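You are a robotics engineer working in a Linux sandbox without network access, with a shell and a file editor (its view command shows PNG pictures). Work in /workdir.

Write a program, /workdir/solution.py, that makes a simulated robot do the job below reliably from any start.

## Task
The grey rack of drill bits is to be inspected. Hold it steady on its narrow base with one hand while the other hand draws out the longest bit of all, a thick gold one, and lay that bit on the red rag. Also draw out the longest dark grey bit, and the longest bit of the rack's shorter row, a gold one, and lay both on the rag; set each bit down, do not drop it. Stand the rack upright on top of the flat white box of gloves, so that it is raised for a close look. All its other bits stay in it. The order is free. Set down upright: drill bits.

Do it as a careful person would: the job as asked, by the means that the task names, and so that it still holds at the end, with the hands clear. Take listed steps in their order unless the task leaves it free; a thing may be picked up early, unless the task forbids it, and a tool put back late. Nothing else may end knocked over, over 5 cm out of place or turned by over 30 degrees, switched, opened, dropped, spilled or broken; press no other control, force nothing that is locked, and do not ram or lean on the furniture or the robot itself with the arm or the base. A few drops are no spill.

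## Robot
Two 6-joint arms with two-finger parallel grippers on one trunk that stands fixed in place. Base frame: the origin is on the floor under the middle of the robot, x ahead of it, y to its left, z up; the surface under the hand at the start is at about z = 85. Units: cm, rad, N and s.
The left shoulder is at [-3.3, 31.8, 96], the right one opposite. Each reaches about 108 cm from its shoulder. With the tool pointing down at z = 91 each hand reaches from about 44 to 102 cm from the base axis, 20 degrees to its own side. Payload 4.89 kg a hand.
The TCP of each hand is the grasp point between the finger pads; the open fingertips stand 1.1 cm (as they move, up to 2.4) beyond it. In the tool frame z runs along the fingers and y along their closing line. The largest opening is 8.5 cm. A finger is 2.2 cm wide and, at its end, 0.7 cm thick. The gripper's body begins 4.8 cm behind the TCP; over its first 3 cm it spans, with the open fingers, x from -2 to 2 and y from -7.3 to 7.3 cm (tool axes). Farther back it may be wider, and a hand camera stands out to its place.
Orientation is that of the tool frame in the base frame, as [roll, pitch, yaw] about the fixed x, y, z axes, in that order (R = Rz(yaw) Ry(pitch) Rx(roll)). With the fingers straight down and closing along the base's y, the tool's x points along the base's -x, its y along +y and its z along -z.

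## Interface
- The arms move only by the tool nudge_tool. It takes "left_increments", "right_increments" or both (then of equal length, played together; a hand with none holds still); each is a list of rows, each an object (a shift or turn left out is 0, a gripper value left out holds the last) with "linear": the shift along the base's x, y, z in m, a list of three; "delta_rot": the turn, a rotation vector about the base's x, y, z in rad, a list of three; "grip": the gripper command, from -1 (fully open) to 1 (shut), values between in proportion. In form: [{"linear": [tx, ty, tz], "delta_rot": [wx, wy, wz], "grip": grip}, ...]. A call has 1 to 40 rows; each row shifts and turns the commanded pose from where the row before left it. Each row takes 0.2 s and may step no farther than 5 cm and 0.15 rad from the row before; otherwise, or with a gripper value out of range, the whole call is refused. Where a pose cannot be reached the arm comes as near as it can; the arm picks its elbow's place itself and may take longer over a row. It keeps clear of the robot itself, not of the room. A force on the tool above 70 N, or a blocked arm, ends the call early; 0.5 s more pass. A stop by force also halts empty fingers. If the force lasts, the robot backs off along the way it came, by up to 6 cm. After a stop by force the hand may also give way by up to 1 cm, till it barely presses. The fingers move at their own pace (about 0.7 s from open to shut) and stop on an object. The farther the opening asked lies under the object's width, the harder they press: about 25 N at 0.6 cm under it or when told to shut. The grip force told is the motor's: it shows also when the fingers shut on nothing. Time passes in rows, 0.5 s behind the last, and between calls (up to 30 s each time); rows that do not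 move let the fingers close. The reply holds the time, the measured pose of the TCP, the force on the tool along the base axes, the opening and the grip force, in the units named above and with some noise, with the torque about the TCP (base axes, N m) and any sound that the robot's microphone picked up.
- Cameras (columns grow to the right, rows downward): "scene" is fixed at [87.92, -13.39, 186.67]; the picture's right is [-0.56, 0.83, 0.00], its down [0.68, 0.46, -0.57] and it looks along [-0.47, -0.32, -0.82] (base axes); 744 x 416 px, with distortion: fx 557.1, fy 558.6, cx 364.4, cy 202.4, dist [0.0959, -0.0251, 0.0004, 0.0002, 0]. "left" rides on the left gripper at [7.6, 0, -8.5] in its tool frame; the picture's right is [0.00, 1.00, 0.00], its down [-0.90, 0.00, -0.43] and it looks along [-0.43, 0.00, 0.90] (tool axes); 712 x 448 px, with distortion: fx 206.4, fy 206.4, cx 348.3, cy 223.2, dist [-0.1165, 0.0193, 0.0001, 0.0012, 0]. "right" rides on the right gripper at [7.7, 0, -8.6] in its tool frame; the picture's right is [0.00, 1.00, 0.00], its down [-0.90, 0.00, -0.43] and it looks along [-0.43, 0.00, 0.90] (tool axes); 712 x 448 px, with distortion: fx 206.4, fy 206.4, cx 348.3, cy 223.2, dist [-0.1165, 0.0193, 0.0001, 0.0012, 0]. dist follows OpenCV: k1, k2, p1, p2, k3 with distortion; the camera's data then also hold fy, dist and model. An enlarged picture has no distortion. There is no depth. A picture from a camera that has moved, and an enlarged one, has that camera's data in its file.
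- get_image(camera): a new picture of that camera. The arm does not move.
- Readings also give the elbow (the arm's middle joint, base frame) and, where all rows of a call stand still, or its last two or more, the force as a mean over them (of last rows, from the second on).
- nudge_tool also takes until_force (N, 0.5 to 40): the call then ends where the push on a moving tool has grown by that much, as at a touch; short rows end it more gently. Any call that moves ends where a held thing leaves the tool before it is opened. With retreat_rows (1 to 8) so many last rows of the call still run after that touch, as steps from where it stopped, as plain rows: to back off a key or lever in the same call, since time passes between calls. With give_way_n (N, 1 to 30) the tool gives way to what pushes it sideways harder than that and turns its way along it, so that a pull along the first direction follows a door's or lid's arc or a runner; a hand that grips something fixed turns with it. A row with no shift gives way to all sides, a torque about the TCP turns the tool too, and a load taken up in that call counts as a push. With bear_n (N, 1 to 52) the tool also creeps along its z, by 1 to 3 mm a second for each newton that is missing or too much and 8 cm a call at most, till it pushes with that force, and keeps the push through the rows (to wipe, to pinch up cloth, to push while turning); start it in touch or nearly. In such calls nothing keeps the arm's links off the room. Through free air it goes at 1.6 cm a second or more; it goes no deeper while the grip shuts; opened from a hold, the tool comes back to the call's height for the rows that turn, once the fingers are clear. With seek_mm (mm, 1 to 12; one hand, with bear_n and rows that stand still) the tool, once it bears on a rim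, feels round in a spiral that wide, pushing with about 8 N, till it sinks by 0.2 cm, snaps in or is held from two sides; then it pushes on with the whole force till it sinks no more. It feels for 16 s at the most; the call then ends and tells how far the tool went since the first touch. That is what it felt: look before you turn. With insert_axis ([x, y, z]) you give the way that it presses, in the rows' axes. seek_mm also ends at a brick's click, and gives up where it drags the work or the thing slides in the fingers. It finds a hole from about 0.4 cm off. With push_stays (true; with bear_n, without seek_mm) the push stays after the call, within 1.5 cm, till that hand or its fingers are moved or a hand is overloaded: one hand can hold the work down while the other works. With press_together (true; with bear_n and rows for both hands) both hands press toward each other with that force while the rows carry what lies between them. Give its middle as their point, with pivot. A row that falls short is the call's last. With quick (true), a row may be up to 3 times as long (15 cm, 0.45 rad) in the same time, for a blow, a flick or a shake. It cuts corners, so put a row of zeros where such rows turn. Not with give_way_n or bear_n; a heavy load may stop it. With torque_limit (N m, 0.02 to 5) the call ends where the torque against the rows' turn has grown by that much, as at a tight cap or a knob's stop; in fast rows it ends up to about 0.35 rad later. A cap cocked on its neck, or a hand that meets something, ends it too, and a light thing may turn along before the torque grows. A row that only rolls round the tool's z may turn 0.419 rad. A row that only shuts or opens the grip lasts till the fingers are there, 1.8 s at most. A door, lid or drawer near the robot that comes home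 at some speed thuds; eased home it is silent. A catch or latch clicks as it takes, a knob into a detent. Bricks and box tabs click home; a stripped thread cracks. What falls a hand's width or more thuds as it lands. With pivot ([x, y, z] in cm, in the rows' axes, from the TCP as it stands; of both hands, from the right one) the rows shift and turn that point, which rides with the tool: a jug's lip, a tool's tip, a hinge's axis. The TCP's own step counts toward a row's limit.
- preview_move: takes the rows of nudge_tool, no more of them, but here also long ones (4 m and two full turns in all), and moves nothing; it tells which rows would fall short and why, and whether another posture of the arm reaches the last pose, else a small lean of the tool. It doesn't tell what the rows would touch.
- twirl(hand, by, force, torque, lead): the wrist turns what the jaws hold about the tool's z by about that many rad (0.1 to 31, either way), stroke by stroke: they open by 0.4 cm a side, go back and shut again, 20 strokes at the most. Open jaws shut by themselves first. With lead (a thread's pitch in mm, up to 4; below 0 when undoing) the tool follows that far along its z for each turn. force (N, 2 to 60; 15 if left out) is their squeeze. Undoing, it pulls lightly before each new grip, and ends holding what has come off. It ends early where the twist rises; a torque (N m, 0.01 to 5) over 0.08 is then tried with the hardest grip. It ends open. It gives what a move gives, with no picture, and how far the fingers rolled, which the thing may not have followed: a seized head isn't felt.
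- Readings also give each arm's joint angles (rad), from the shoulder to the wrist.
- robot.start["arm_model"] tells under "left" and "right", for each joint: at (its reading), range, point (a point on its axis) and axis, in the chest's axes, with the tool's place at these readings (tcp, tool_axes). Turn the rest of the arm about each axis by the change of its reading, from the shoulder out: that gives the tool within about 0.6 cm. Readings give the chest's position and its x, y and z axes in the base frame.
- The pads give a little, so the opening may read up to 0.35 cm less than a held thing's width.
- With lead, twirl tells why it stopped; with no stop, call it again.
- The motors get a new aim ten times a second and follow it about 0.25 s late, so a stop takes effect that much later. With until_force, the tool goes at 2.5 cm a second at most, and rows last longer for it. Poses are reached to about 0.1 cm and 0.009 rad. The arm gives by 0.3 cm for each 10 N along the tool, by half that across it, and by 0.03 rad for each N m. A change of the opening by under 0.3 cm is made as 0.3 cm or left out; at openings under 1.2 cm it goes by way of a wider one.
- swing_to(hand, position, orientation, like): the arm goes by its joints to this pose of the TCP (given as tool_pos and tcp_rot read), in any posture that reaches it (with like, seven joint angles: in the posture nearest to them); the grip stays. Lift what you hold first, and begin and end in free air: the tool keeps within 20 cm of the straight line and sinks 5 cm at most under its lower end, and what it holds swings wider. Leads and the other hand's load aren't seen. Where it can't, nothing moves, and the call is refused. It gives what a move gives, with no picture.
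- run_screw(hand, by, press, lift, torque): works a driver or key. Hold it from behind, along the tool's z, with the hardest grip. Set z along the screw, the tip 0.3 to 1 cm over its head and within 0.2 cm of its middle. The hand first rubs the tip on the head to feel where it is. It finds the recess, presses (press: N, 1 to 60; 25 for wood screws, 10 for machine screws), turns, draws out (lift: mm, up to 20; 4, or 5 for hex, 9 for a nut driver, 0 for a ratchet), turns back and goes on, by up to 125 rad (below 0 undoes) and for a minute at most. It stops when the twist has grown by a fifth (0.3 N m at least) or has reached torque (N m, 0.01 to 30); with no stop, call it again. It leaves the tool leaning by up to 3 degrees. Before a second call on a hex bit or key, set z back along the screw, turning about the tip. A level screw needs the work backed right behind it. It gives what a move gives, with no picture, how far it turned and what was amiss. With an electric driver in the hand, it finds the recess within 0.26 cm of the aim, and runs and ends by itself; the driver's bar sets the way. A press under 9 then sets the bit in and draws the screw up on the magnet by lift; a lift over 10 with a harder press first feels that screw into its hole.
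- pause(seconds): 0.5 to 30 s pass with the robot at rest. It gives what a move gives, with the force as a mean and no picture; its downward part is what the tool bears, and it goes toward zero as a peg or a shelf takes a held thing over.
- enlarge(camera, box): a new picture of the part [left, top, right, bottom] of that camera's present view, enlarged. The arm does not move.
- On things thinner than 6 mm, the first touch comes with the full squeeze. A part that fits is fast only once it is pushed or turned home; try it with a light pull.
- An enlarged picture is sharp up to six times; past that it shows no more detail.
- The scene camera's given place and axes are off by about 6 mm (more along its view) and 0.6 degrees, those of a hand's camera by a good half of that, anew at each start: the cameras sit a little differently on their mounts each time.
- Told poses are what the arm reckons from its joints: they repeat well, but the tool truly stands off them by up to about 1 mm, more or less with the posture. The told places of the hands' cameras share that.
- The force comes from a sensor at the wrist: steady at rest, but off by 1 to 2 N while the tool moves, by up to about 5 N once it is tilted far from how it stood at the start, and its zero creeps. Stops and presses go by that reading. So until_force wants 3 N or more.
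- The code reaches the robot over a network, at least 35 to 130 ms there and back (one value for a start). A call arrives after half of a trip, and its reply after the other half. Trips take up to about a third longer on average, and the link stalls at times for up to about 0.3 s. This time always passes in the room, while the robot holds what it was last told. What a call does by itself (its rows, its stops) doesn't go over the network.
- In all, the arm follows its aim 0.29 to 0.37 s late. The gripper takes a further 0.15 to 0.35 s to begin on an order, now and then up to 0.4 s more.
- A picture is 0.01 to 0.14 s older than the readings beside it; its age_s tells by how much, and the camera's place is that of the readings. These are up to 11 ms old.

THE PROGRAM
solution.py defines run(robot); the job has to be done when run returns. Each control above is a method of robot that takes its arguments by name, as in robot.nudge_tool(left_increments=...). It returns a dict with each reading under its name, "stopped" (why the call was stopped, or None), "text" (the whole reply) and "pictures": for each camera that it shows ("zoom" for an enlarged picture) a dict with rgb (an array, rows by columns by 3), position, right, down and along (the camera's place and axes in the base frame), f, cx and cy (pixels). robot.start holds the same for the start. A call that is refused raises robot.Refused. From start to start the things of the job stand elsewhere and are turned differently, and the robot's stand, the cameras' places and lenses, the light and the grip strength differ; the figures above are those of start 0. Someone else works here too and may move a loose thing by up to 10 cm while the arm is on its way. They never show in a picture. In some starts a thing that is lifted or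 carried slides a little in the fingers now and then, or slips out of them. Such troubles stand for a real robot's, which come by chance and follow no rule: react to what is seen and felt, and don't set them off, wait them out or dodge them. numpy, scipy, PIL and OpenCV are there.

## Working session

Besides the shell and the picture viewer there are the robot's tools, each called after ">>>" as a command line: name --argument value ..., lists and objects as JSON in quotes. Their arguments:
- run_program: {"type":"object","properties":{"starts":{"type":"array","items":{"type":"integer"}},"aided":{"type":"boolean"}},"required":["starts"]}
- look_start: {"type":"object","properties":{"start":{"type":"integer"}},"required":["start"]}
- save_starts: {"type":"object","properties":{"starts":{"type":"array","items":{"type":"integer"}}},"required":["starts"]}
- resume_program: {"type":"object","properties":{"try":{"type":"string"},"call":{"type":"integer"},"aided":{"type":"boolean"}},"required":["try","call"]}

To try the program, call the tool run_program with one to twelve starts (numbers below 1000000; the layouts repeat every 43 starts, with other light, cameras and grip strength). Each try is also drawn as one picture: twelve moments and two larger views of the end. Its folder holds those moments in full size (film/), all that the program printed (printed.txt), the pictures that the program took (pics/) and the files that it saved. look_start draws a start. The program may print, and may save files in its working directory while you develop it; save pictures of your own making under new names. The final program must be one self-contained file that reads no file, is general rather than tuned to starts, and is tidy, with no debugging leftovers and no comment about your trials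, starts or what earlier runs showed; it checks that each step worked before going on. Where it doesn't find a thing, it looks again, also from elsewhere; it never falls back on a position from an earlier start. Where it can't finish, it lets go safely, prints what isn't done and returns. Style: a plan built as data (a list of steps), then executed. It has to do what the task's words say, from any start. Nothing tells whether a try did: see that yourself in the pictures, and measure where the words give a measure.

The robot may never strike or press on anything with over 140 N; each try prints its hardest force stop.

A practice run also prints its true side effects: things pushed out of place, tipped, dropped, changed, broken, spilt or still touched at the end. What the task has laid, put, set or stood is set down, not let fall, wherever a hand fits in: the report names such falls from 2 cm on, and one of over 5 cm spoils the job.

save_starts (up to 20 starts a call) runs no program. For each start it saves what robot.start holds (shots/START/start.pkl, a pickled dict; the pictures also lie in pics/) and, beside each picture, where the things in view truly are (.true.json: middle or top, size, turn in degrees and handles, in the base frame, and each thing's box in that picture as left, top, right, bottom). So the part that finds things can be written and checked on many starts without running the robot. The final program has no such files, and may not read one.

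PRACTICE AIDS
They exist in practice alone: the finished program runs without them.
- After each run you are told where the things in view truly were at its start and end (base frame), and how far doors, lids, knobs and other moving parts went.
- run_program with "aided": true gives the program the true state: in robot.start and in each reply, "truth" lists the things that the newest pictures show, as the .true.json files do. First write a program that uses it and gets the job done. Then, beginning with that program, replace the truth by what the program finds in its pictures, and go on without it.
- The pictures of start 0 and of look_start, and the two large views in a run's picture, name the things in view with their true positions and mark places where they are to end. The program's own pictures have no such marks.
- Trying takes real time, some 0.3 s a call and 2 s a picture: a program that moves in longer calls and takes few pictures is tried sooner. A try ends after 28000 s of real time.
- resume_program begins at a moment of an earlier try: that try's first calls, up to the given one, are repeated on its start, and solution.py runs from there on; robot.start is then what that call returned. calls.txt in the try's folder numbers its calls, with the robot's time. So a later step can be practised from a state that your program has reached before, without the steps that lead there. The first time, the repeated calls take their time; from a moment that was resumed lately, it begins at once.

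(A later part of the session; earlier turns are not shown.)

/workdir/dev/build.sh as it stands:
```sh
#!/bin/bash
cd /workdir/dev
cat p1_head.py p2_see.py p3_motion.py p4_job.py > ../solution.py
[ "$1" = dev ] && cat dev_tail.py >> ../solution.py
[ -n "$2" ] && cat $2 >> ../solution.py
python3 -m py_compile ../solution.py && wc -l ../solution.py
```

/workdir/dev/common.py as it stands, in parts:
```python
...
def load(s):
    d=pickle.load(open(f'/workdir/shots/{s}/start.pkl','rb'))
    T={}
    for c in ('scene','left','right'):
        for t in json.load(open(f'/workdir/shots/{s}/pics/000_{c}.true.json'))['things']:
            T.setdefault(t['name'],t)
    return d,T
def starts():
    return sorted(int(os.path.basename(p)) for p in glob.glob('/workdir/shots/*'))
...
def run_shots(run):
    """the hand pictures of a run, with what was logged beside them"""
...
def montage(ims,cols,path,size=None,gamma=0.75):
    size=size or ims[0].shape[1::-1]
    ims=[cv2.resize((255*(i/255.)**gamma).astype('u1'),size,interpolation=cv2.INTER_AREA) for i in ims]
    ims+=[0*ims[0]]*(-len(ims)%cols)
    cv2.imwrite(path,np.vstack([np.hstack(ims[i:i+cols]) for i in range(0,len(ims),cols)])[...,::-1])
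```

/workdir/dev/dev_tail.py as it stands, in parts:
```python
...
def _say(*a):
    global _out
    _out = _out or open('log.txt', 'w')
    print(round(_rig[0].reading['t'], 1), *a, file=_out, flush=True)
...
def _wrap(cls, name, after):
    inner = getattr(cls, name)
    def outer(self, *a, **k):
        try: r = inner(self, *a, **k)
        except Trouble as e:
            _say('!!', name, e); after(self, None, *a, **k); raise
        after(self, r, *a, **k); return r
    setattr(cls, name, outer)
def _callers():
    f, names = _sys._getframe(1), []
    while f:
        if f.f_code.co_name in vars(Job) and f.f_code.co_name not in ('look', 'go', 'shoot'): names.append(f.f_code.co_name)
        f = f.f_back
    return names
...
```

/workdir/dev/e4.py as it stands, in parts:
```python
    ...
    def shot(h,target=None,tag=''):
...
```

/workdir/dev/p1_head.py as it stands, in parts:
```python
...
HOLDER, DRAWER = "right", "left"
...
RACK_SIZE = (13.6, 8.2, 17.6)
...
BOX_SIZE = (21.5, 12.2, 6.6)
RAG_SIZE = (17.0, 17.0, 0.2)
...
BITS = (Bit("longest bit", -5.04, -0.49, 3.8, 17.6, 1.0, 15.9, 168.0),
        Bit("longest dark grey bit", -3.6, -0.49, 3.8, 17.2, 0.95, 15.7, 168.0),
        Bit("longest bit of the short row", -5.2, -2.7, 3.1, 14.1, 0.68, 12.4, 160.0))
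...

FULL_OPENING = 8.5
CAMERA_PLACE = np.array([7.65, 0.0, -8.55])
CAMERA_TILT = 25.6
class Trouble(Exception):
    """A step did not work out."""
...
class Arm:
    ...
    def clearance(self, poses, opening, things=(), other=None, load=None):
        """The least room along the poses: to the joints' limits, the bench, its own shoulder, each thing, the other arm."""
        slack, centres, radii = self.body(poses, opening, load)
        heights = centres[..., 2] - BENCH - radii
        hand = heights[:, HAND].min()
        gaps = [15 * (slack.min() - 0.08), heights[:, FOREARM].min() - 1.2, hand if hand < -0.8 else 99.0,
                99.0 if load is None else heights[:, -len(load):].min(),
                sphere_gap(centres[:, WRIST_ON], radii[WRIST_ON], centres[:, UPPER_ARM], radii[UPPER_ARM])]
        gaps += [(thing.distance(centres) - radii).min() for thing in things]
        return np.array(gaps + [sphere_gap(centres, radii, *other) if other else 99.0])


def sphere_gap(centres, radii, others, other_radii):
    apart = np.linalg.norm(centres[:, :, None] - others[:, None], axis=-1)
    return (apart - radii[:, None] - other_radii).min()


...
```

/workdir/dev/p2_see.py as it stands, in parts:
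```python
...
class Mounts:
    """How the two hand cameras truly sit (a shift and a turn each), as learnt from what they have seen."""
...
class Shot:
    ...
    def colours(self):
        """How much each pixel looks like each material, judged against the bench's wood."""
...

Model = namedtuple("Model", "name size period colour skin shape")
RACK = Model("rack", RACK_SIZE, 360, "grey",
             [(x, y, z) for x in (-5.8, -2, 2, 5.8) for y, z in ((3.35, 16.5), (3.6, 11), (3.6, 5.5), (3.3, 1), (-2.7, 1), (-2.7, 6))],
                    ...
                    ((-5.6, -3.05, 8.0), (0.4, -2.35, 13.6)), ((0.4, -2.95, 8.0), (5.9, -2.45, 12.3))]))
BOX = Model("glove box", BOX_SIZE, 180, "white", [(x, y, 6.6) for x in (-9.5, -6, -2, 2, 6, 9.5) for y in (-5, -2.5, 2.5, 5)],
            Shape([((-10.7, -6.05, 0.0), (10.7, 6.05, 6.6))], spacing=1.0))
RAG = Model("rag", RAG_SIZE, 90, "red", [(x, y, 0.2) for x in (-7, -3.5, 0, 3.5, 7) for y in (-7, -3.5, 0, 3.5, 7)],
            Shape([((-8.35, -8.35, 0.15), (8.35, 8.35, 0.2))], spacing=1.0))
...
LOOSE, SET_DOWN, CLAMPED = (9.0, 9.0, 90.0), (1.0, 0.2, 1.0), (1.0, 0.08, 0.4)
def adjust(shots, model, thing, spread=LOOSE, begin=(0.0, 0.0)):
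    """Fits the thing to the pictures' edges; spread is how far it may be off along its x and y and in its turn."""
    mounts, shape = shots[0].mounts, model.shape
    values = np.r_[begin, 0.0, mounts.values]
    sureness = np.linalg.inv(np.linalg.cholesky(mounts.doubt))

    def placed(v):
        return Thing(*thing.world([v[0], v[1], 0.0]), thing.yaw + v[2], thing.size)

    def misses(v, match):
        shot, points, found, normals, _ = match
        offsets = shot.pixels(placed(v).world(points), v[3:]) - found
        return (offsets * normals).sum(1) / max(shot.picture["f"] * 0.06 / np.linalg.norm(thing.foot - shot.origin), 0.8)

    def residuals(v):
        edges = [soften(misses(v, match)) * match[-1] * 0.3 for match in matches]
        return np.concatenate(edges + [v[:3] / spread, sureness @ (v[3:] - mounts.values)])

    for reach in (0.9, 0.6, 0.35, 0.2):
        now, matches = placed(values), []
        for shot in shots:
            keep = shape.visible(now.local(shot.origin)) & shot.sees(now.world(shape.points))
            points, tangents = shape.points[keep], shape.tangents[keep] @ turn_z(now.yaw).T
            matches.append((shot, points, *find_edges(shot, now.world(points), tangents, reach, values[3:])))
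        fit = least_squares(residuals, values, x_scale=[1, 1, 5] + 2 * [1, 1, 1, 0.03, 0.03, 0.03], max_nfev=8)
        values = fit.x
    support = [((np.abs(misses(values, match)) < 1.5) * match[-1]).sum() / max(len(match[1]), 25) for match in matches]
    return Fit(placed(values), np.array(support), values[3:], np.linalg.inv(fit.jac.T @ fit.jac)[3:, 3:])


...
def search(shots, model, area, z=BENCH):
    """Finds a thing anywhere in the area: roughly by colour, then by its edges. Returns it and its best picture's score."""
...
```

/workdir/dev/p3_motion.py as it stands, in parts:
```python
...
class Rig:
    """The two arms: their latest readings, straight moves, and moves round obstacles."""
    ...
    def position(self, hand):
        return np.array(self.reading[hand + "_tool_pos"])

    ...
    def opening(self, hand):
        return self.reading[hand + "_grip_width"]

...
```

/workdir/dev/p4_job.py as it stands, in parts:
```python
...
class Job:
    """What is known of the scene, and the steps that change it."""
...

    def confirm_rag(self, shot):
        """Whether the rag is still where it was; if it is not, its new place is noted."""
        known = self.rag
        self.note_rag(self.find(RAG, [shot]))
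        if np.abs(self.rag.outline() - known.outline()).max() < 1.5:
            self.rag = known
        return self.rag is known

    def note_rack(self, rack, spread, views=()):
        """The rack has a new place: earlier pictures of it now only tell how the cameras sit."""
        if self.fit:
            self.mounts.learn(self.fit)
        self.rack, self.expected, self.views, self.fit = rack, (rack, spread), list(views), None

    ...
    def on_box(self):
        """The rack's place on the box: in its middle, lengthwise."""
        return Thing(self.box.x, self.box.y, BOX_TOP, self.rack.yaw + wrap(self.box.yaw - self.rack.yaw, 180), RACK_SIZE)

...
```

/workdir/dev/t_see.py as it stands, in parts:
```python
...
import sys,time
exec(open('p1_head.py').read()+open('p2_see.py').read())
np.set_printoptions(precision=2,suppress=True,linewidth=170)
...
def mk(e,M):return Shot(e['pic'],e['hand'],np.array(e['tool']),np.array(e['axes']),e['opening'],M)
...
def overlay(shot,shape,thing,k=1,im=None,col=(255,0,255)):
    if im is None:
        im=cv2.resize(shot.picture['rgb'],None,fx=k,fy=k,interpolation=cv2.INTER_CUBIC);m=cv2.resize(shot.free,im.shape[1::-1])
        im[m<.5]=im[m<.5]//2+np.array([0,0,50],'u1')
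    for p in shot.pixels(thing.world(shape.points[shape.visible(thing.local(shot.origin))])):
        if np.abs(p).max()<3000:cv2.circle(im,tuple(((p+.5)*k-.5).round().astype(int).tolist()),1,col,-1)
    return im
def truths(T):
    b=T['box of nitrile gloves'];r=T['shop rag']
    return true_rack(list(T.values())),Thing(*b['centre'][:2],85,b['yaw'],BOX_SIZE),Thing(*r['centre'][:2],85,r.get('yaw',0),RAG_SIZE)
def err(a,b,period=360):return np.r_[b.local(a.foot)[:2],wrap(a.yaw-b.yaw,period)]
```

```bash
cd /workdir/dev; grep -h -A3 'left lay\|take_stray' ../runs/016_*/log.txt | grep 'search rag' | awk '{$1="";print}' | paste - - - - | cut -c1-230; sed -n 110,150p ../runs/016_start8/log.txt | cut -c1-170
./r <<'E'
from t_see import *
S=run_shots('016_start8'); M=Mounts()
ims=[]
for k in (9,12,15,len(S)-1):
    sh=mk(S[k],M);th,sc=search([sh],RAG,(31,57,-119,23));print(k,S[k]['tag'],th,sc);ims.append(overlay(sh,RAG.shape,th))
montage(ims,2,'out/z.png')
E
```

```text
 search rag [ 48.53 -19.12 0.66] 0.57 cpu 1.0	 search rag [ 48.47 -19.14 0.3 ] 0.52 cpu 1.0	 search rag [ 48.35 -19.05 2.13] 0.62 cpu 0.7	 search rag [ 48.65 -19.11 90.26] 0.67 cpu 0.7
 search rag [ 48.59 -19.25 91.25] 0.54 cpu 1.1	 search rag [ 47.22 -19.32 -0.17] 0.56 cpu 1.0	 search rag [ 48.54 -19.24 1.22] 0.64 cpu 0.7	 search rag [ 48.67 -19.21 90.54] 0.71 cpu 0.4
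 search rag [ 43.31 -19.2 2.58] 0.5 cpu 1.0	 search rag [ 45.2 -19.26 -0.41] 0.5 cpu 1.0	 search rag [ 43.54 -19.23 89.8 ] 0.56 cpu 1.0	 search rag [ 43.3 -19.29 90.41] 0.52 cpu 1.0
 search rag [ 43.35 -19.17 91.12] 0.64 cpu 0.7	 search rag [ 43.36 -19.16 90.61] 0.7 cpu 0.4	 search rag [ 53.69 -19.35 1.33] 0.52 cpu 1.0	 search rag [ 53.77 -19.65 89.53] 0.45 cpu 1.0
 search rag [ 53.58 -19.35 92.62] 0.57 cpu 1.0	 search rag [ 53.36 -19.5 2.49] 0.65 cpu 0.4	 search rag [ 47.26 -19.33 0.29] 0.56 cpu 1.0	 search rag [ 48.63 -19.35 0.61] 0.59 cpu 1.0
 search rag [ 48.71 -19.28 91.31] 0.61 cpu 1.0	 search rag [ 48.56 -19.22 90.77] 0.73 cpu 0.4	 search rag [ 43.59 -19.05 91.39] 0.55 cpu 1.0	 search rag [ 42.29 -19.25 -0.51] 0.52 cpu 1.0
 search rag [ 43.52 -19. 91.33] 0.63 cpu 0.7	 search rag [ 43.56 -19. 90.63] 0.67 cpu 0.4		
195.9   l leave/set_down 1 [ 44.4  -13.81  87.86 225.95  69.83] F [0.5, 0.3, 0.4] T [-0.02, 0.09, -0.03] 1.68 
198.2   l leave/set_down 8 [ 45.96 -12.21  93.9  225.95  69.83] F [0.3, 0.1, -0.6] T [-0.03, 0.09, -0.06] 1.68 
198.2 pic 16 left lay
198.2     true 6.8 mm drill bit [41.4, -16.9, 85.4] -44.0 tilt 90 [85.0, 85.9]
203.1   l release_base/raise_rack 17 [ 41.97  34.99 122.09 179.79  90.17] F [-0.2, 0.1, -0.5] T [0.01, -0.05, 0.0] 1.68 
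204.5   r leave/release_base 1 [ 45.61 -41.13  88.2  110.5   32.88] F [1.7, -3.3, -2.3] T [0.43, 0.29, 0.08] 8.52 
206.8   r leave/release_base 8 [ 47.51 -46.21  91.74 110.5   32.88] F [1.9, -2.8, -3.0] T [0.48, 0.34, 0.11] 8.52 
210.8   r raise_rack 16 [ 45.85 -64.01 116.34 180.11  84.38] F [0.5, -0.1, -1.0] T [0.0, 0.08, -0.02] 8.52 
210.8 pic 17 right raise_rack
210.8   search glove box [ 39.21 -63.46  32.39] 0.65 cpu 1.1
213.7   r lift_rack/raise_rack 1 [ 45.85 -64.01 116.34 180.11  84.38] F [0.2, -0.4, -0.9] T [0.05, 0.05, -0.02] 2.69 
217.1   r lift_rack/raise_rack 13 [ 46.79 -34.8  107.32 110.3   90.11] F [0.6, -0.6, -0.3] T [0.1, 0.05, -0.01] 2.69 
217.1 pic 18 right lift_rack
217.1   CONF lift_rack [-0.03  0.06 -0.4 ] sup [0.93] mount [ 0.43 -0.09  0.01 -0.09  0.07 -0.17]
218.7   r lift_rack/raise_rack 2 [ 46.92 -34.83 105.63 110.41  90.11] F [0.6, -0.2, -0.5] T [0.04, 0.06, -0.01] 2.64 
222.5   r reach/lift_rack 15 [ 46.94 -34.85 100.8  110.41  90.11] F [0.4, 0.5, -0.7] T [-0.05, 0.04, 0.0] 2.64 
223.7   force right [ 0.4  0.2 -0.4] [-0.03, 0.04, 0.01] 2.64
225.2   r pinch/lift_rack 1 [ 46.86 -34.87 100.77 110.41  89.71] F [-0.7, 2.3, -0.7] T [0.16, -0.27, 0.04] 1.48 
227.2   r lift_rack/raise_rack 6 [ 46.95 -34.9  102.4  110.52  90.17] F [0.8, 0.2, -8.8] T [0.16, -0.21, -0.02] 1.48 
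228.3   force right [ 0.8  0.2 -8.5] [0.17, -0.2, -0.02] 1.48
232.9   r carry_rack/raise_rack 19 [ 44.92 -45.45 102.4   32.49  90.  ] F [0.8, 0.2, -8.6] T [-0.27, -0.14, -0.01] 1.48 
234.1   force right [ 0.9  0.2 -8.6] [-0.27, -0.13, -0.02] 1.48
236.2   r raise_rack 7 [ 44.91 -45.52 109.29  32.6   90.11] F [0.3, 0.3, -9.0] T [-0.3, -0.22, -0.02] 1.48 
239.8   r carry_rack/raise_rack 14 [ 41.32 -66.06 109.38  32.31  90.  ] F [0.8, 0.3, -8.7] T [-0.28, -0.12, -0.01] 1.48 
239.8 pic 19 right confirm_box
239.8     true drill index [39.1, -63.4, 101.9] -148.0 tilt 1 [93.6, 110.2]
239.8   watch 0.35 [0.91] [ 39.21 -63.46  32.39]
242.8   r stand_rack/raise_rack 12 [ 41.31 -66.07 107.38  32.31  89.83] F [-0.2, 0.4, -5.3] T [-0.2, -0.23, 0.02] 1.48 stopped in row 11 (right hand): the force on the to
243.9   r stand_rack/raise_rack 2 [ 41.38 -66.05 107.38  32.2   89.77] F [0.3, -0.9, -3.9] T [-0.44, -0.31, -0.04] 1.48 
246.5   r leave/stand_rack 1 [ 41.41 -66.08 107.38  32.2   89.77] F [0.2, 0.1, -0.3] T [-0.02, 0.01, -0.01] 2.64 
248.8   r leave/stand_rack 8 [ 41.32 -66.05 113.71  32.2   89.77] F [0.3, 0.2, -1.4] T [-0.03, 0.02, -0.01] 2.64 
248.8 pic 20 right stand_rack
248.8     true drill index [39.1, -63.2, 99.8] -148.0 tilt 0 [91.6, 108.1]
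248.8   CONF stand_rack [-0.14  0.06 -0.24] sup [0.56] mount [ 0.45 -0.08  0.01 -0.09  0.06 -0.17]
253.5   l take_stray/check_rag 17 [ 48.31 -14.5  103.68 225.03  84.38] F [0.0, 1.0, 0.0] T [-0.13, 0.01, -0.01] 1.68 
253.5 pic 21 left take_stray
253.5   search rag [ 43.56 -19.    90.63] 0.67 cpu 0.4
258.7   l clear_hands 17 [ 42.01  35.09 122.09 180.09  89.89] F [-0.3, 0.7, -0.1] T [-0.08, -0.09, -0.01] 1.68 
264.5   r clear_hands 25 [ 45.06 -55.   124.04 179.79  90.  ] F [0.4, -0.3, -0.6] T [0.04, 0.03, 0.0] 2.64 
9 lay Thing(x=np.float64(43.47838136171256), y=np.float64(-19.022139794191638), z=np.float64(85.0), yaw=np.float64(91.25829012917721), size=(17.0, 17.0, 0.2)) 0.5398555
12 lay Thing(x=np.float64(43.26429085637801), y=np.float64(-19.221039847330125), z=np.float64(85.0), yaw=np.float64(2.9006343309117746), size=(17.0, 17.0, 0.2)) 0.44627148
15 lay Thing(x=np.float64(43.39741797052108), y=np.float64(-18.976918341248993), z=np.float64(85.0), yaw=np.float64(91.30585099551249), size=(17.0, 17.0, 0.2)) 0.63529414
21 take_stray Thing(x=np.float64(43.54399517821156), y=np.float64(-19.035239332771173), z=np.float64(85.0), yaw=np.float64(90.34448946877205), size=(17.0, 17.0, 0.2)) 0.6300078
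```

View /workdir/dev/out/z.png

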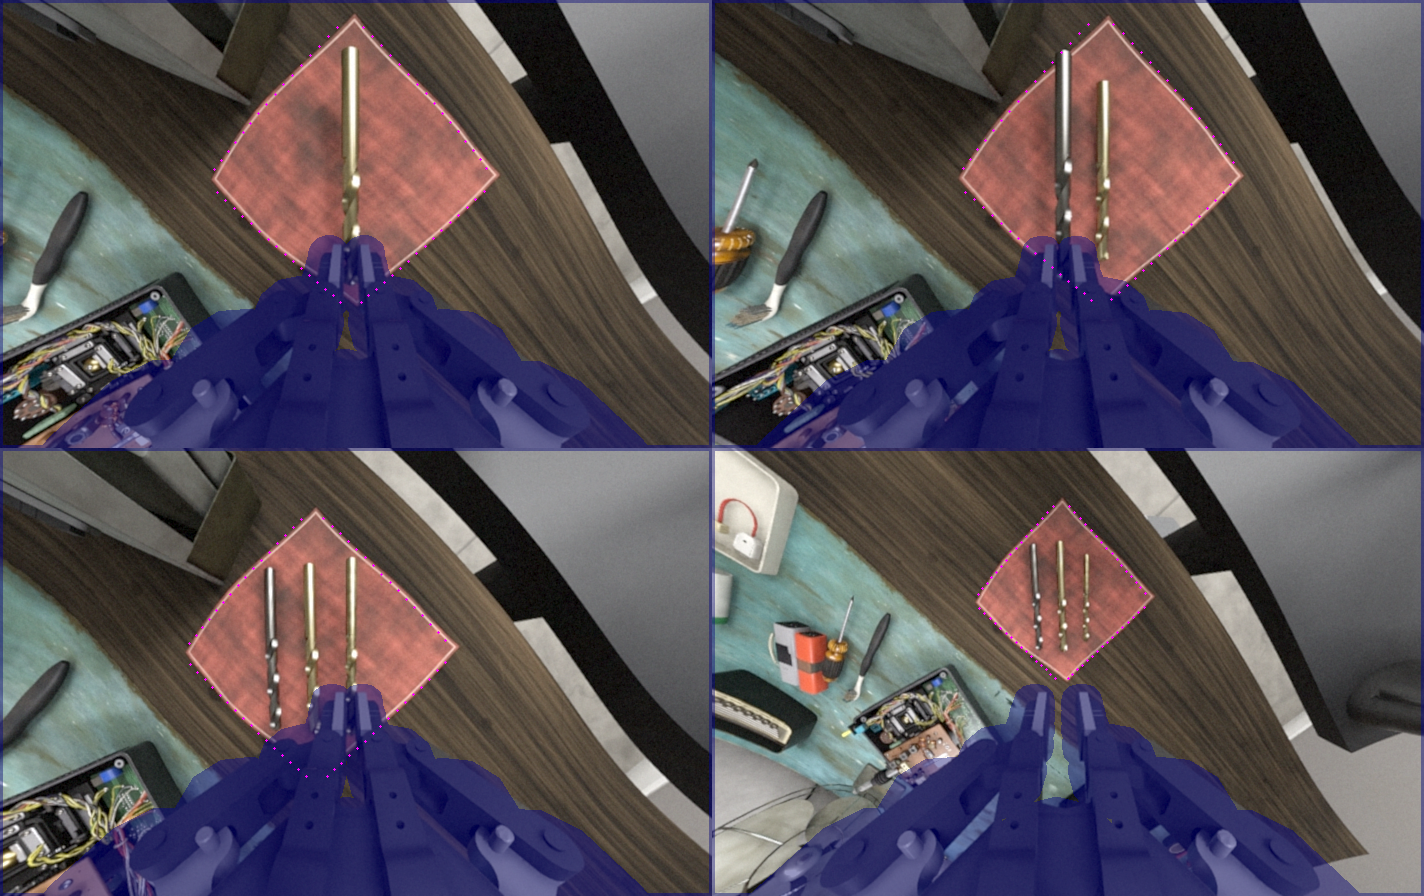

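```bash
cd /workdir/dev; python3 - <<'E'
s=open('p2_see.py').read()
s=s.replace('''Model = namedtuple("Model", "name size period colour skin shape")
RACK = Model("rack", RACK_SIZE, 360, "grey",''','''# The skin is points that show the colour; the waver is how far the true edges may stray from the shape's.
Model = namedtuple("Model", "name size period colour waver skin shape")
RACK = Model("rack", RACK_SIZE, 360, "grey", 0.06,''')
s=s.replace('''BOX = Model("glove box", BOX_SIZE, 180, "white", [(x''','''BOX = Model("glove box", BOX_SIZE, 180, "white", 0.06,
            [(x''')
s=s.replace('''RAG = Model("rag", RAG_SIZE, 90, "red", [(x''','''RAG = Model("rag", RAG_SIZE, 90, "red", 0.25,
            [(x''')
s=s.replace('''        return (offsets * normals).sum(1) / max(shot.picture["f"] * 0.06 / np.linalg.norm(thing.foot - shot.origin), 0.8)''','''        scale = shot.picture["f"] / np.linalg.norm(thing.foot - shot.origin)
        return (offsets * normals).sum(1) / max(scale * model.waver, 0.8)''')
s=s.replace("    for reach in (0.9, 0.6, 0.35, 0.2):","    for reach in np.maximum((0.9, 0.6, 0.35, 0.2), 2.5 * model.waver):")
open('p2_see.py','w').write(s)
s=open('p1_head.py').read()
s=s.replace("sphere_gap(centres, radii, *other) if other else 99.0","sphere_gap(centres, radii, *other) - ARMS_APART if other else 99.0")
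s=s.replace("FULL_OPENING = 8.5\n","ARMS_APART = 1.5\nFULL_OPENING = 8.5\n")
open('p1_head.py','w').write(s)
E
cat > t_rag.py <<'E'
from t_see import *
for r in sorted(os.path.basename(p) for p in glob.glob('/workdir/runs/016_*')+glob.glob('/workdir/runs/014_*')):
    S=run_shots(r);M=Mounts();d,T=load(int(r.split('start')[1])%43);rag=truths(T)[2];rag=replace(rag,yaw=1.9);area=(rag.x-12,rag.x+13,-119,23);o=[]
    for es in [S[:2],S[:1]]+[[e] for i,e in enumerate(S) if e['tag'] in('take_stray','confirm_rag') or e['tag']=='lay' and e['tool'][2]<92]:
        th,sc=search([mk(e,M) for e in es],RAG,area);e=err(th,rag,90);o.append(f'{np.hypot(*e[:2]):.1f}/{e[2]:.0f}/{sc:.2f}')
    print(r,*o,flush=True)
E
python3 t_rag.py > out/rag.txt & python3 t_fake.py 0; wait; cat out/rag.txt
```

```text
0 (0, -21, -70, 3.0) 225 t 219 90 21 min 0.8 right None 2 0.0 slack [0.8, 9.3] bring_rack []
2 (0, -21, -70, 3.0) 225 t 214 90 21 min 0.4 left None 2 0.0 slack [6.2, 0.4] move_bit []
4 (-2, -18, -60, 3.0) 225 t 214 93 21 min 1.6 right lid 2 0.0 load [1.6, 1.6] bring_rack [('left', "Bit(name='lo", '4', '2.6')]
6 (0, -21, -70, 3.0) 225 t 212 90 21 min -1.1 right lid 2 0.0 (60, 300, 6) [-1.1, 8.6] bring_rack []
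8 (0, -17, -70, 1.4) 225 t 218 91 21 min -2.6 right lid 2 0.0 (60, 300, 6) [-2.6, 8.6] bring_rack []
9 (-2, -18, -60, 3.0) 225 t 217 93 21 min 1.6 right lid 2 0.0 load [1.6, 1.6] bring_rack [('left', "Bit(name='lo", '4', '2.6')]
10 (-2, -21, -60, 3.0) 225 t 214 90 21 min 0.4 right None 2 0.0 slack [0.4, 9.3] survey []
18 (0, -21, -70, 3.0) 225 t 213 90 21 min 0.6 right lid 2 0.0 (60, 300, 6) [0.6, 8.6] bring_rack []
26 (-2, -21, -60, 3.0) 225 t 215 90 21 min 0.3 left None 2 0.0 slack [6.2, 0.3] move_bit []
29 (0, -21, -70, 3.0) 225 t 212 90 21 min -0.8 right lid 2 0.0 (60, 300, 6) [-0.8, 8.6] bring_rack []
33 (-2, -21, -60, 3.0) 225 t 214 90 21 min 0.2 left None 2 0.0 slack [6.2, 0.2] move_bit []
38 (0, -21, -70, 3.0) 225 t 217 91 21 min 0.3 right None 2 0.0 slack [0.3, 9.3] survey []
40 (-2, -21, -60, 3.0) 225 t 212 90 21 min 0.3 left None 2 0.0 slack [6.2, 0.3] move_bit []
42 (-2, -21, -60, 3.0) 225 t 212 90 21 min 0.5 right lid 2 0.0 (60, 300, 6) [0.5, 10.0] bring_rack []
1.474467012511628
014_start119 0.2/-0/0.91 0.6/-1/0.91 0.5/-0/0.90 0.5/-1/0.82 0.5/-0/0.83
014_start163 0.2/-1/0.87 0.3/-1/0.85 0.1/-1/0.87 0.1/-2/0.85 0.2/1/0.91
014_start207 0.4/-1/0.95 0.5/-1/0.99 0.6/-0/0.85 0.6/-1/0.81 0.6/-1/0.89
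014_start251 0.4/-0/0.82 0.2/-1/0.77 0.2/0/0.86 0.1/-0/0.86 0.3/1/0.95
014_start295 0.5/-1/0.84 0.6/-1/0.87
014_start32 0.4/-1/0.92 0.4/-1/0.91 0.3/-1/0.90 0.2/-0/0.82 0.3/-0/0.89
014_start339 0.4/-1/0.83 0.2/-3/0.65 0.3/-1/0.79 0.8/1/0.67 0.7/5/0.63
014_start383 0.2/-1/0.91 0.2/-1/0.91 0.4/-1/0.90 0.4/-1/0.85 0.2/0/0.86
014_start427 0.6/-1/0.85 0.5/-1/0.83 0.3/-1/0.86 0.3/-1/0.85 0.2/-0/0.85
014_start471 0.2/-1/0.83 0.1/-1/0.83 0.4/-2/0.90 0.3/-0/0.85 0.2/-1/0.85
016_start14 0.5/-1/0.78 0.4/-1/0.66 0.3/-1/0.75 0.1/-0/0.79 0.3/-0/0.79 0.3/-0/0.74
016_start29 0.6/-1/0.86 0.7/-1/0.84 0.6/0/0.86 0.6/-0/0.86 0.6/0/0.94 0.7/-0/0.82
016_start295 0.5/-1/0.84 0.6/-1/0.87 0.3/-1/0.79 0.3/-0/0.72 0.4/-0/0.81 0.3/-1/0.84 0.3/-1/0.89 0.5/-0/0.80
016_start33 0.1/-0/0.89 0.6/-1/0.91 0.6/-0/0.85 0.7/-0/0.76 0.6/-0/0.82 0.6/-0/0.84
016_start6 0.4/-1/0.90 0.0/-1/0.93 0.4/-1/0.84 0.3/-0/0.80 0.3/-0/0.85 0.3/-0/0.86
016_start8 0.4/-1/0.89 0.3/-1/0.90 0.1/-0/0.85 0.1/-0/0.73 0.2/-0/0.90 0.2/-0/0.84
```

```bash
cd /workdir/dev; ./r <<'E'
from t_see import *
S=run_shots('014_start339'); M=Mounts()
ims=[]
es=[S[0]]+[e for e in S if e['tag'] in('take_stray','confirm_rag') or e['tag']=='lay' and e['tool'][2]<92]
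for e in (es[0],es[2],es[3]):
    sh=mk(e,M);th,sc=search([sh],RAG,(31,57,-119,23));print(e['tag'],th,sc);ims.append(overlay(sh,RAG.shape,th))
    ims.append(np.dstack([sh.colours()['red']*255]*3).astype('u1'))
montage(ims,2,'out/z.png',size=(560,352))
E
```

```text
survey Thing(x=np.float64(42.7068016242716), y=np.float64(-19.34984166128714), z=np.float64(85.0), yaw=np.float64(0.6164213776712231), size=(17.0, 17.0, 0.2)) 0.6097561
lay Thing(x=np.float64(42.82726250375261), y=np.float64(-18.90268553946409), z=np.float64(85.0), yaw=np.float64(3.7850456452302152), size=(17.0, 17.0, 0.2)) 0.69201696
lay Thing(x=np.float64(44.12939077026967), y=np.float64(-19.594859806282756), z=np.float64(85.0), yaw=np.float64(87.42863579622156), size=(17.0, 17.0, 0.2)) 0.7351589
```

View /workdir/dev/out/z.png

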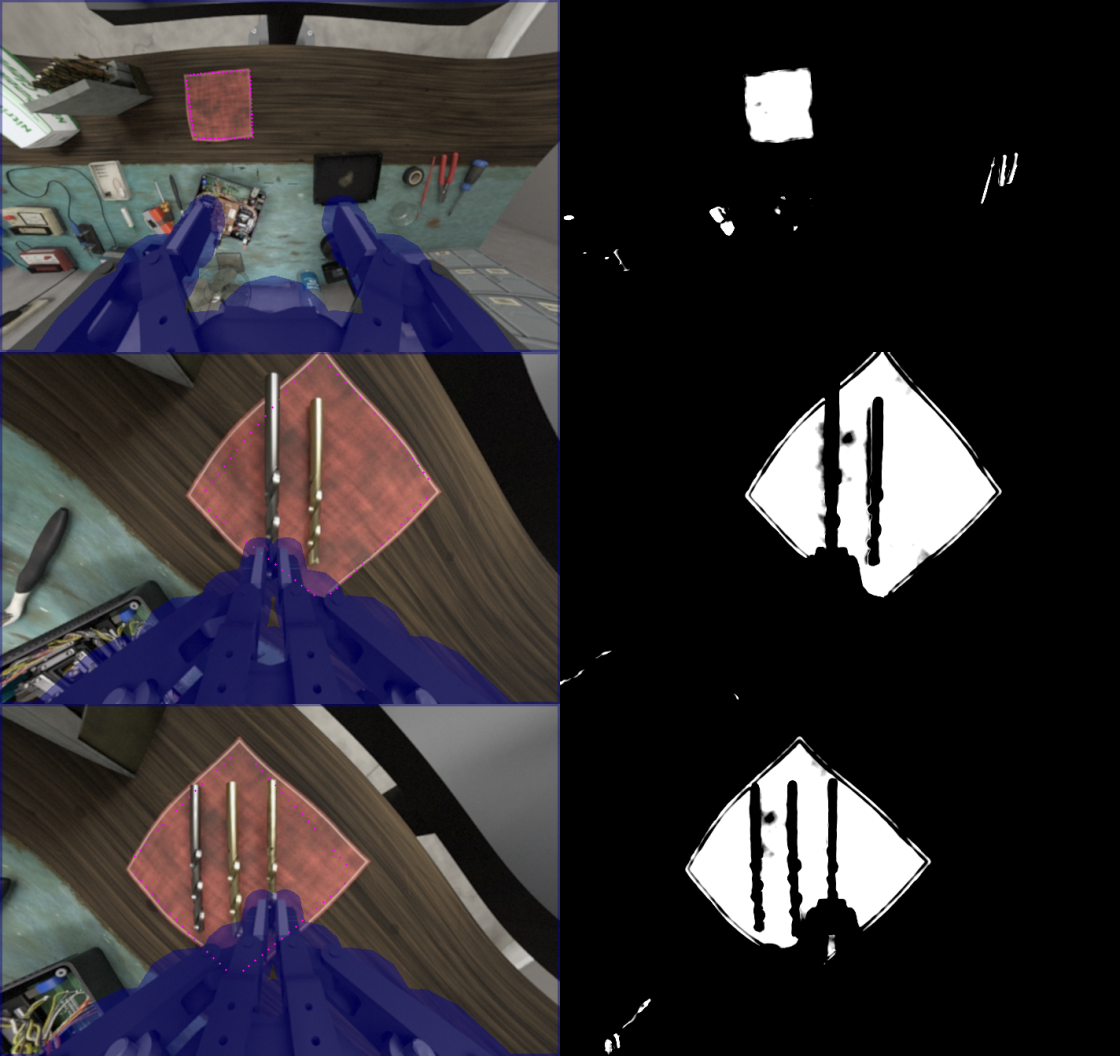

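```bash
cd /workdir/dev; ./r <<'E'
from t_see import *
from collections import Counter
for n in ('shop rag','box of nitrile gloves','drill index','10 mm drill bit'):
    c=Counter()
    for s in starts():
        d,T=load(s)
        if n in T:
            t=T[n]
            c[str(t.get('size'))]+=1
    print(n,c.most_common(12))
d,T=load(38);print(T['shop rag'])
for s in starts():
    d,T=load(s);t=T['shop rag'];k=[k for k in t if 'corner' in k]
    if k:
        C=np.array(t[k[0]]);print(s,np.linalg.norm(C-np.roll(C,1,0),axis=1).round(1),end='; ')
S=run_shots('014_start339');print([ (e['pic']['f'],e['pic']['cx'],e['pic']['cy'],e['pic'].get('dist')) for e in S[:2]])
E
```

```text
shop rag [('None', 48)]
box of nitrile gloves [('[21.5, 12.2, 6.6]', 48)]
drill index [('[13.6, 8.2, 16.5]', 48)]
10 mm drill bit [('[1.0, 1.0, 13.8]', 48)]
{'name': 'shop rag', 'centre': [43.3, -19.2, 85.1], 'corners': [[51.7, -27.2, 85.1], [51.1, -10.5, 85.2], [34.4, -11.0, 85.1], [35.0, -27.7, 85.2]], 'top_z': 85.2, 'own_corners': [[34.4, -11.0, 85.1], [35.0, -27.7, 85.2], [51.7, -27.2, 85.1], [51.1, -10.5, 85.2]], 'lies_open': 1.0, 'box': [357, 283, 426, 342]}
0 [16.7 16.7 16.7 16.7]; 1 [16.7 16.7 16.7 16.7]; 2 [16.7 16.7 16.7 16.7]; 3 [16.7 16.7 16.7 16.7]; 4 [16.7 16.7 16.7 16.7]; 5 [16.7 16.7 16.7 16.7]; 6 [16.7 16.7 16.7 16.7]; 7 [16.7 16.7 16.7 16.7]; 8 [16.7 16.7 16.7 16.7]; 9 [16.7 16.7 16.7 16.7]; 10 [16.7 16.7 16.7 16.7]; 11 [16.7 16.7 16.7 16.7]; 12 [16.7 16.7 16.7 16.7]; 13 [16.7 16.7 16.7 16.7]; 14 [16.7 16.7 16.7 16.7]; 15 [16.7 16.7 16.7 16.7]; 16 [16.7 16.7 16.7 16.7]; 17 [16.7 16.7 16.7 16.7]; 18 [16.7 16.7 16.7 16.7]; 19 [16.7 16.7 16.7 16.7]; 20 [16.7 16.7 16.7 16.7]; 21 [16.7 16.7 16.7 16.7]; 22 [16.7 16.7 16.7 16.7]; 23 [16.7 16.7 16.7 16.7]; 24 [16.7 16.7 16.7 16.7]; 25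 [16.7 16.7 16.7 16.7]; 26 [16.7 16.7 16.7 16.7]; 27 [16.7 16.7 16.7 16.7]; 28 [16.7 16.7 16.7 16.7]; 29 [16.7 16.7 16.7 16.7]; 30 [16.7 16.7 16.7 16.7]; 31 [16.7 16.7 16.7 16.7]; 32 [16.7 16.7 16.7 16.7]; 33 [16.7 16.7 16.7 16.7]; 34 [16.7 16.7 16.7 16.7]; 35 [16.7 16.7 16.7 16.7]; 36 [16.7 16.7 16.7 16.7]; 37 [16.7 16.7 16.7 16.7]; 38 [16.7 16.7 16.7 16.7]; 39 [16.7 16.7 16.7 16.7]; 40 [16.7 16.7 16.7 16.7]; 41 [16.7 16.7 16.7 16.7]; 42 [16.7 16.7 16.7 16.7]; 43 [16.7 16.7 16.7 16.7]; 44 [16.7 16.7 16.7 16.7]; 45 [16.7 16.7 16.7 16.7]; 86 [16.7 16.7 16.7 16.7]; 87 [16.7 16.7 16.7 16.7]; [(206.4, 348.3, 223.2, array([-0.12,  0.02,  0.  ,  0.  ,  0.  ])), (206.4, 348.3, 223.2, array([-0.12,  0.02,  0.  ,  0.  ,  0.  ]))]
```

```bash
cd /workdir/runs; for r in 014_* 016_*; do echo $r $(grep CONF $r/log.txt | tail -1 | sed 's/.*mount//'); done; grep 'CONF\|rag' 014_start339/log.txt | cut -c1-170
```

```text
014_start119 [ 0.09 -0.24 -0.37 0.35 -0.1 0.07]
014_start163 [-0.21 -0.26 -0.23 -0.1 0. 0.38]
014_start207 [ 0.08 -0.07 0.37 0.09 -0.23 -0.34]
014_start251 [ 0.07 -0.3 0.63 0.16 -0.09 0.8 ]
014_start295
014_start32 [ 0.22 0.58 0.1 -0.24 -0.04 -0.04]
014_start339 [ 0.12 0.13 -0.03 0.14 0.01 1.19]
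014_start383 [-0.13 0.02 0.85 0.12 0.13 -0.19]
014_start427 [0.13 0.1 0.15 0.21 0.06 0.39]
014_start471 [-0.1 -0.05 0.41 0.16 -0.3 -0. ]
016_start14 [-0.16 0.31 0.12 0.05 -0.06 1.08]
016_start29 [ 0.22 0.34 0.09 0.04 -0.32 0.15]
016_start295 [0.06 0.28 0.32 0.1 0.16 0.3 ]
016_start33 [-0.12 0.14 0.33 0.11 -0.29 -0.37]
016_start6 [0.04 0.22 0.19 0.27 0. 0.09]
016_start8 [ 0.45 -0.08 0.01 -0.09 0.06 -0.17]
4.8   search rag [ 43.51 -19.67  89.95] 0.67 cpu 0.7
12.5   CONF inspect_rack None sup [0.78 0.82 0.79] mount [ 0.08  0.06 -0.05  0.03  0.23  0.98]
22.2   CONF lift_rack None sup [0.78 0.82 0.79 0.94] mount [0.11 0.13 0.01 0.08 0.22 1.  ]
44.0   CONF stand_rack None sup [0.93] mount [0.11 0.13 0.01 0.08 0.22 1.  ]
52.9   CONF hold_base None sup [0.91 0.8 ] mount [ 0.12  0.12 -0.04  0.08  0.23  1.  ]
68.9   CONF inspect_rack None sup [0.76] mount [ 0.12  0.12 -0.04  0.2  -0.05  1.22]
75.9   CONF draw None sup [0.74 0.7 ] mount [ 0.12  0.12 -0.04  0.18 -0.02  1.23]
96.7   search rag [ 43.64 -19.08  90.45] 0.57 cpu 0.9
112.6   CONF draw None sup [0.72 0.71 0.72] mount [ 0.12  0.12 -0.04  0.15 -0.03  1.2 ]
133.4   search rag [ 43.62 -19.06   0.19] 0.57 cpu 0.9
149.8   CONF draw None sup [0.73 0.71 0.71 0.62] mount [ 0.13  0.12 -0.04  0.14  0.01  1.19]
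170.8   search rag [ 43.7  -18.97   0.91] 0.59 cpu 1.0
182.3   l check_rag 6 [ 48.29 -14.86 103.69 224.63  84.33] F [0.1, -0.2, 0.1] T [0.01, 0.01, 0.0] 1.68 
182.3 pic 16 left check_rag
200.6   CONF lift_rack None sup [0.9] mount [ 0.11  0.13 -0.03  0.14  0.01  1.19]
230.1   CONF stand_rack None sup [0.71] mount [ 0.12  0.13 -0.03  0.14  0.01  1.19]
```

```bash
cd /workdir/dev; cat > mk_fault.py <<'E'
"""usage: mk_fault.py start:fault ...  -> practice build with injected faults"""
import sys,pickle,subprocess
table={}
for a in sys.argv[1:]:
    s,f=a.split(':');d=pickle.load(open(f'/workdir/shots/{s}/start.pkl','rb'));table[tuple(round(float(v),1) for v in d['left_tool_pos'])]=f
open('_x.py','w').write(f'''

_TABLE = {table!r}
_state = dict(fault=None, done=False, n={{}})
_run = run
def run(robot):
    p = np.array(robot.start["left_tool_pos"]); _state["fault"] = min(_TABLE.items(), key=lambda kv: np.abs(p - kv[0]).sum())[1]
    print("FAULT", _state["fault"]); _run(robot)
_jobs = []
_wrap(Job, "__init__", lambda s, r, *a: _jobs.append(s))
_send = Rig.send
def _lose(rig, hand, rows, share, options):
    _state["done"] = True
    k = int(len(rows) * share)
    if k: _send(rig, hand, rows[:k], **options)
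    _send(rig, hand, [dict(grip=0.3)]); _send(rig, hand, [dict(grip=1.0)])
    return "the held thing left the tool"
def _faulty(rig, hand, rows, **options):
    f, job, who = _state["fault"].split("-"), _jobs[0], _callers()
    if not _state["done"] and who:
        nth = len(job.drawn); rise = sum(r.get("linear", [0, 0, 0])[2] for r in rows) * 100
        if f[0] == "bit" and hand == DRAWER and nth == int(f[2]):
            if f[1] == "hover" and who[0] == "set_down": return _lose(rig, hand, rows, 0, options)
            if f[1] == "mid" and who[0] == "lay" and len(rows) > 12: return _lose(rig, hand, rows, float(f[3]), options)
            if f[1] == "up" and who[0] == "lay": return _lose(rig, hand, rows, 0, options)
            if f[1] == "pull" and who[0] == "draw" and 6 < rise < 7.5 and rig.opening(hand) < 1.1: return _lose(rig, hand, rows, 0.35, options)
        if f[0] == "rack" and hand == HOLDER:
            if f[1] == "mid" and who[:2] == ["carry_rack", "bring_rack"]: return _lose(rig, hand, rows, 0.5, options)
            if f[1] == "late" and who[:2] == ["carry_rack", "raise_rack"]: return _lose(rig, hand, rows, 0.5, options)
            if f[1] == "box" and who[:2] == ["stand_rack", "raise_rack"]: return _lose(rig, hand, rows, 0, options)
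            if f[1] == "high" and who[:2] == ["carry_rack", "raise_rack"] and rig.position(hand)[2] > 107: return _lose(rig, hand, rows, float(f[2]), options)
    return _send(rig, hand, rows, **options)
Rig.send = _faulty
def _misbelieve(name, when):
    inner = getattr(Job, name)
    def outer(job, *a, **k):
        f = _state["fault"].split("_")
        if f[0] == "moved" and f[1] == when and not _state["done"] and (when != "box" or "raise_rack" in _callers()):
            _state["done"] = True; what = "rack" if when.startswith("rack") else when; t = getattr(job, what)
            t = replace(t, x=t.x + float(f[2]), y=t.y + float(f[3]), yaw=t.yaw + float(f[4]))
            if what == "rack": job.fit = None; job.note_rack(t, LOOSE)
            else: setattr(job, what, t)
            if what == "box": a = (job.on_box(),)
        return inner(job, *a, **k)
    outer.__name__ = name; setattr(Job, name, outer)
_misbelieve("inspect_rack", "rack"); _misbelieve("lay", "rag"); _misbelieve("lift_rack", "box")
_pinch = Job.pinch
def _never(job, hand, width, what):
    _pinch(job, hand, width, what)
    if _state["fault"] == "never" and what == BITS[1].name: raise Trouble("injected")
Job.pinch = _never
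_fb = Job.find_bits
def _find_bits(job, shot):
    _fb(job, shot); _say("  lying", [(b.thick, round(float(p.x), 1), round(float(p.y), 1), p.yaw) for b, p in job.lying.items()], "drawn", len(job.drawn))
Job.find_bits = _find_bits
''')
subprocess.run(['./build.sh','dev','_x.py'])
E
python3 mk_fault.py 1:bit-hover-1 2:bit-mid-2-0.6 3:bit-up-3 4:bit-pull-1 5:rack-mid 7:rack-box 9:moved_rack_5_-6_15 10:moved_rag_3_7_20 11:moved_box_-3_8_15 12:never
```

```text
1311 ../solution.py
```

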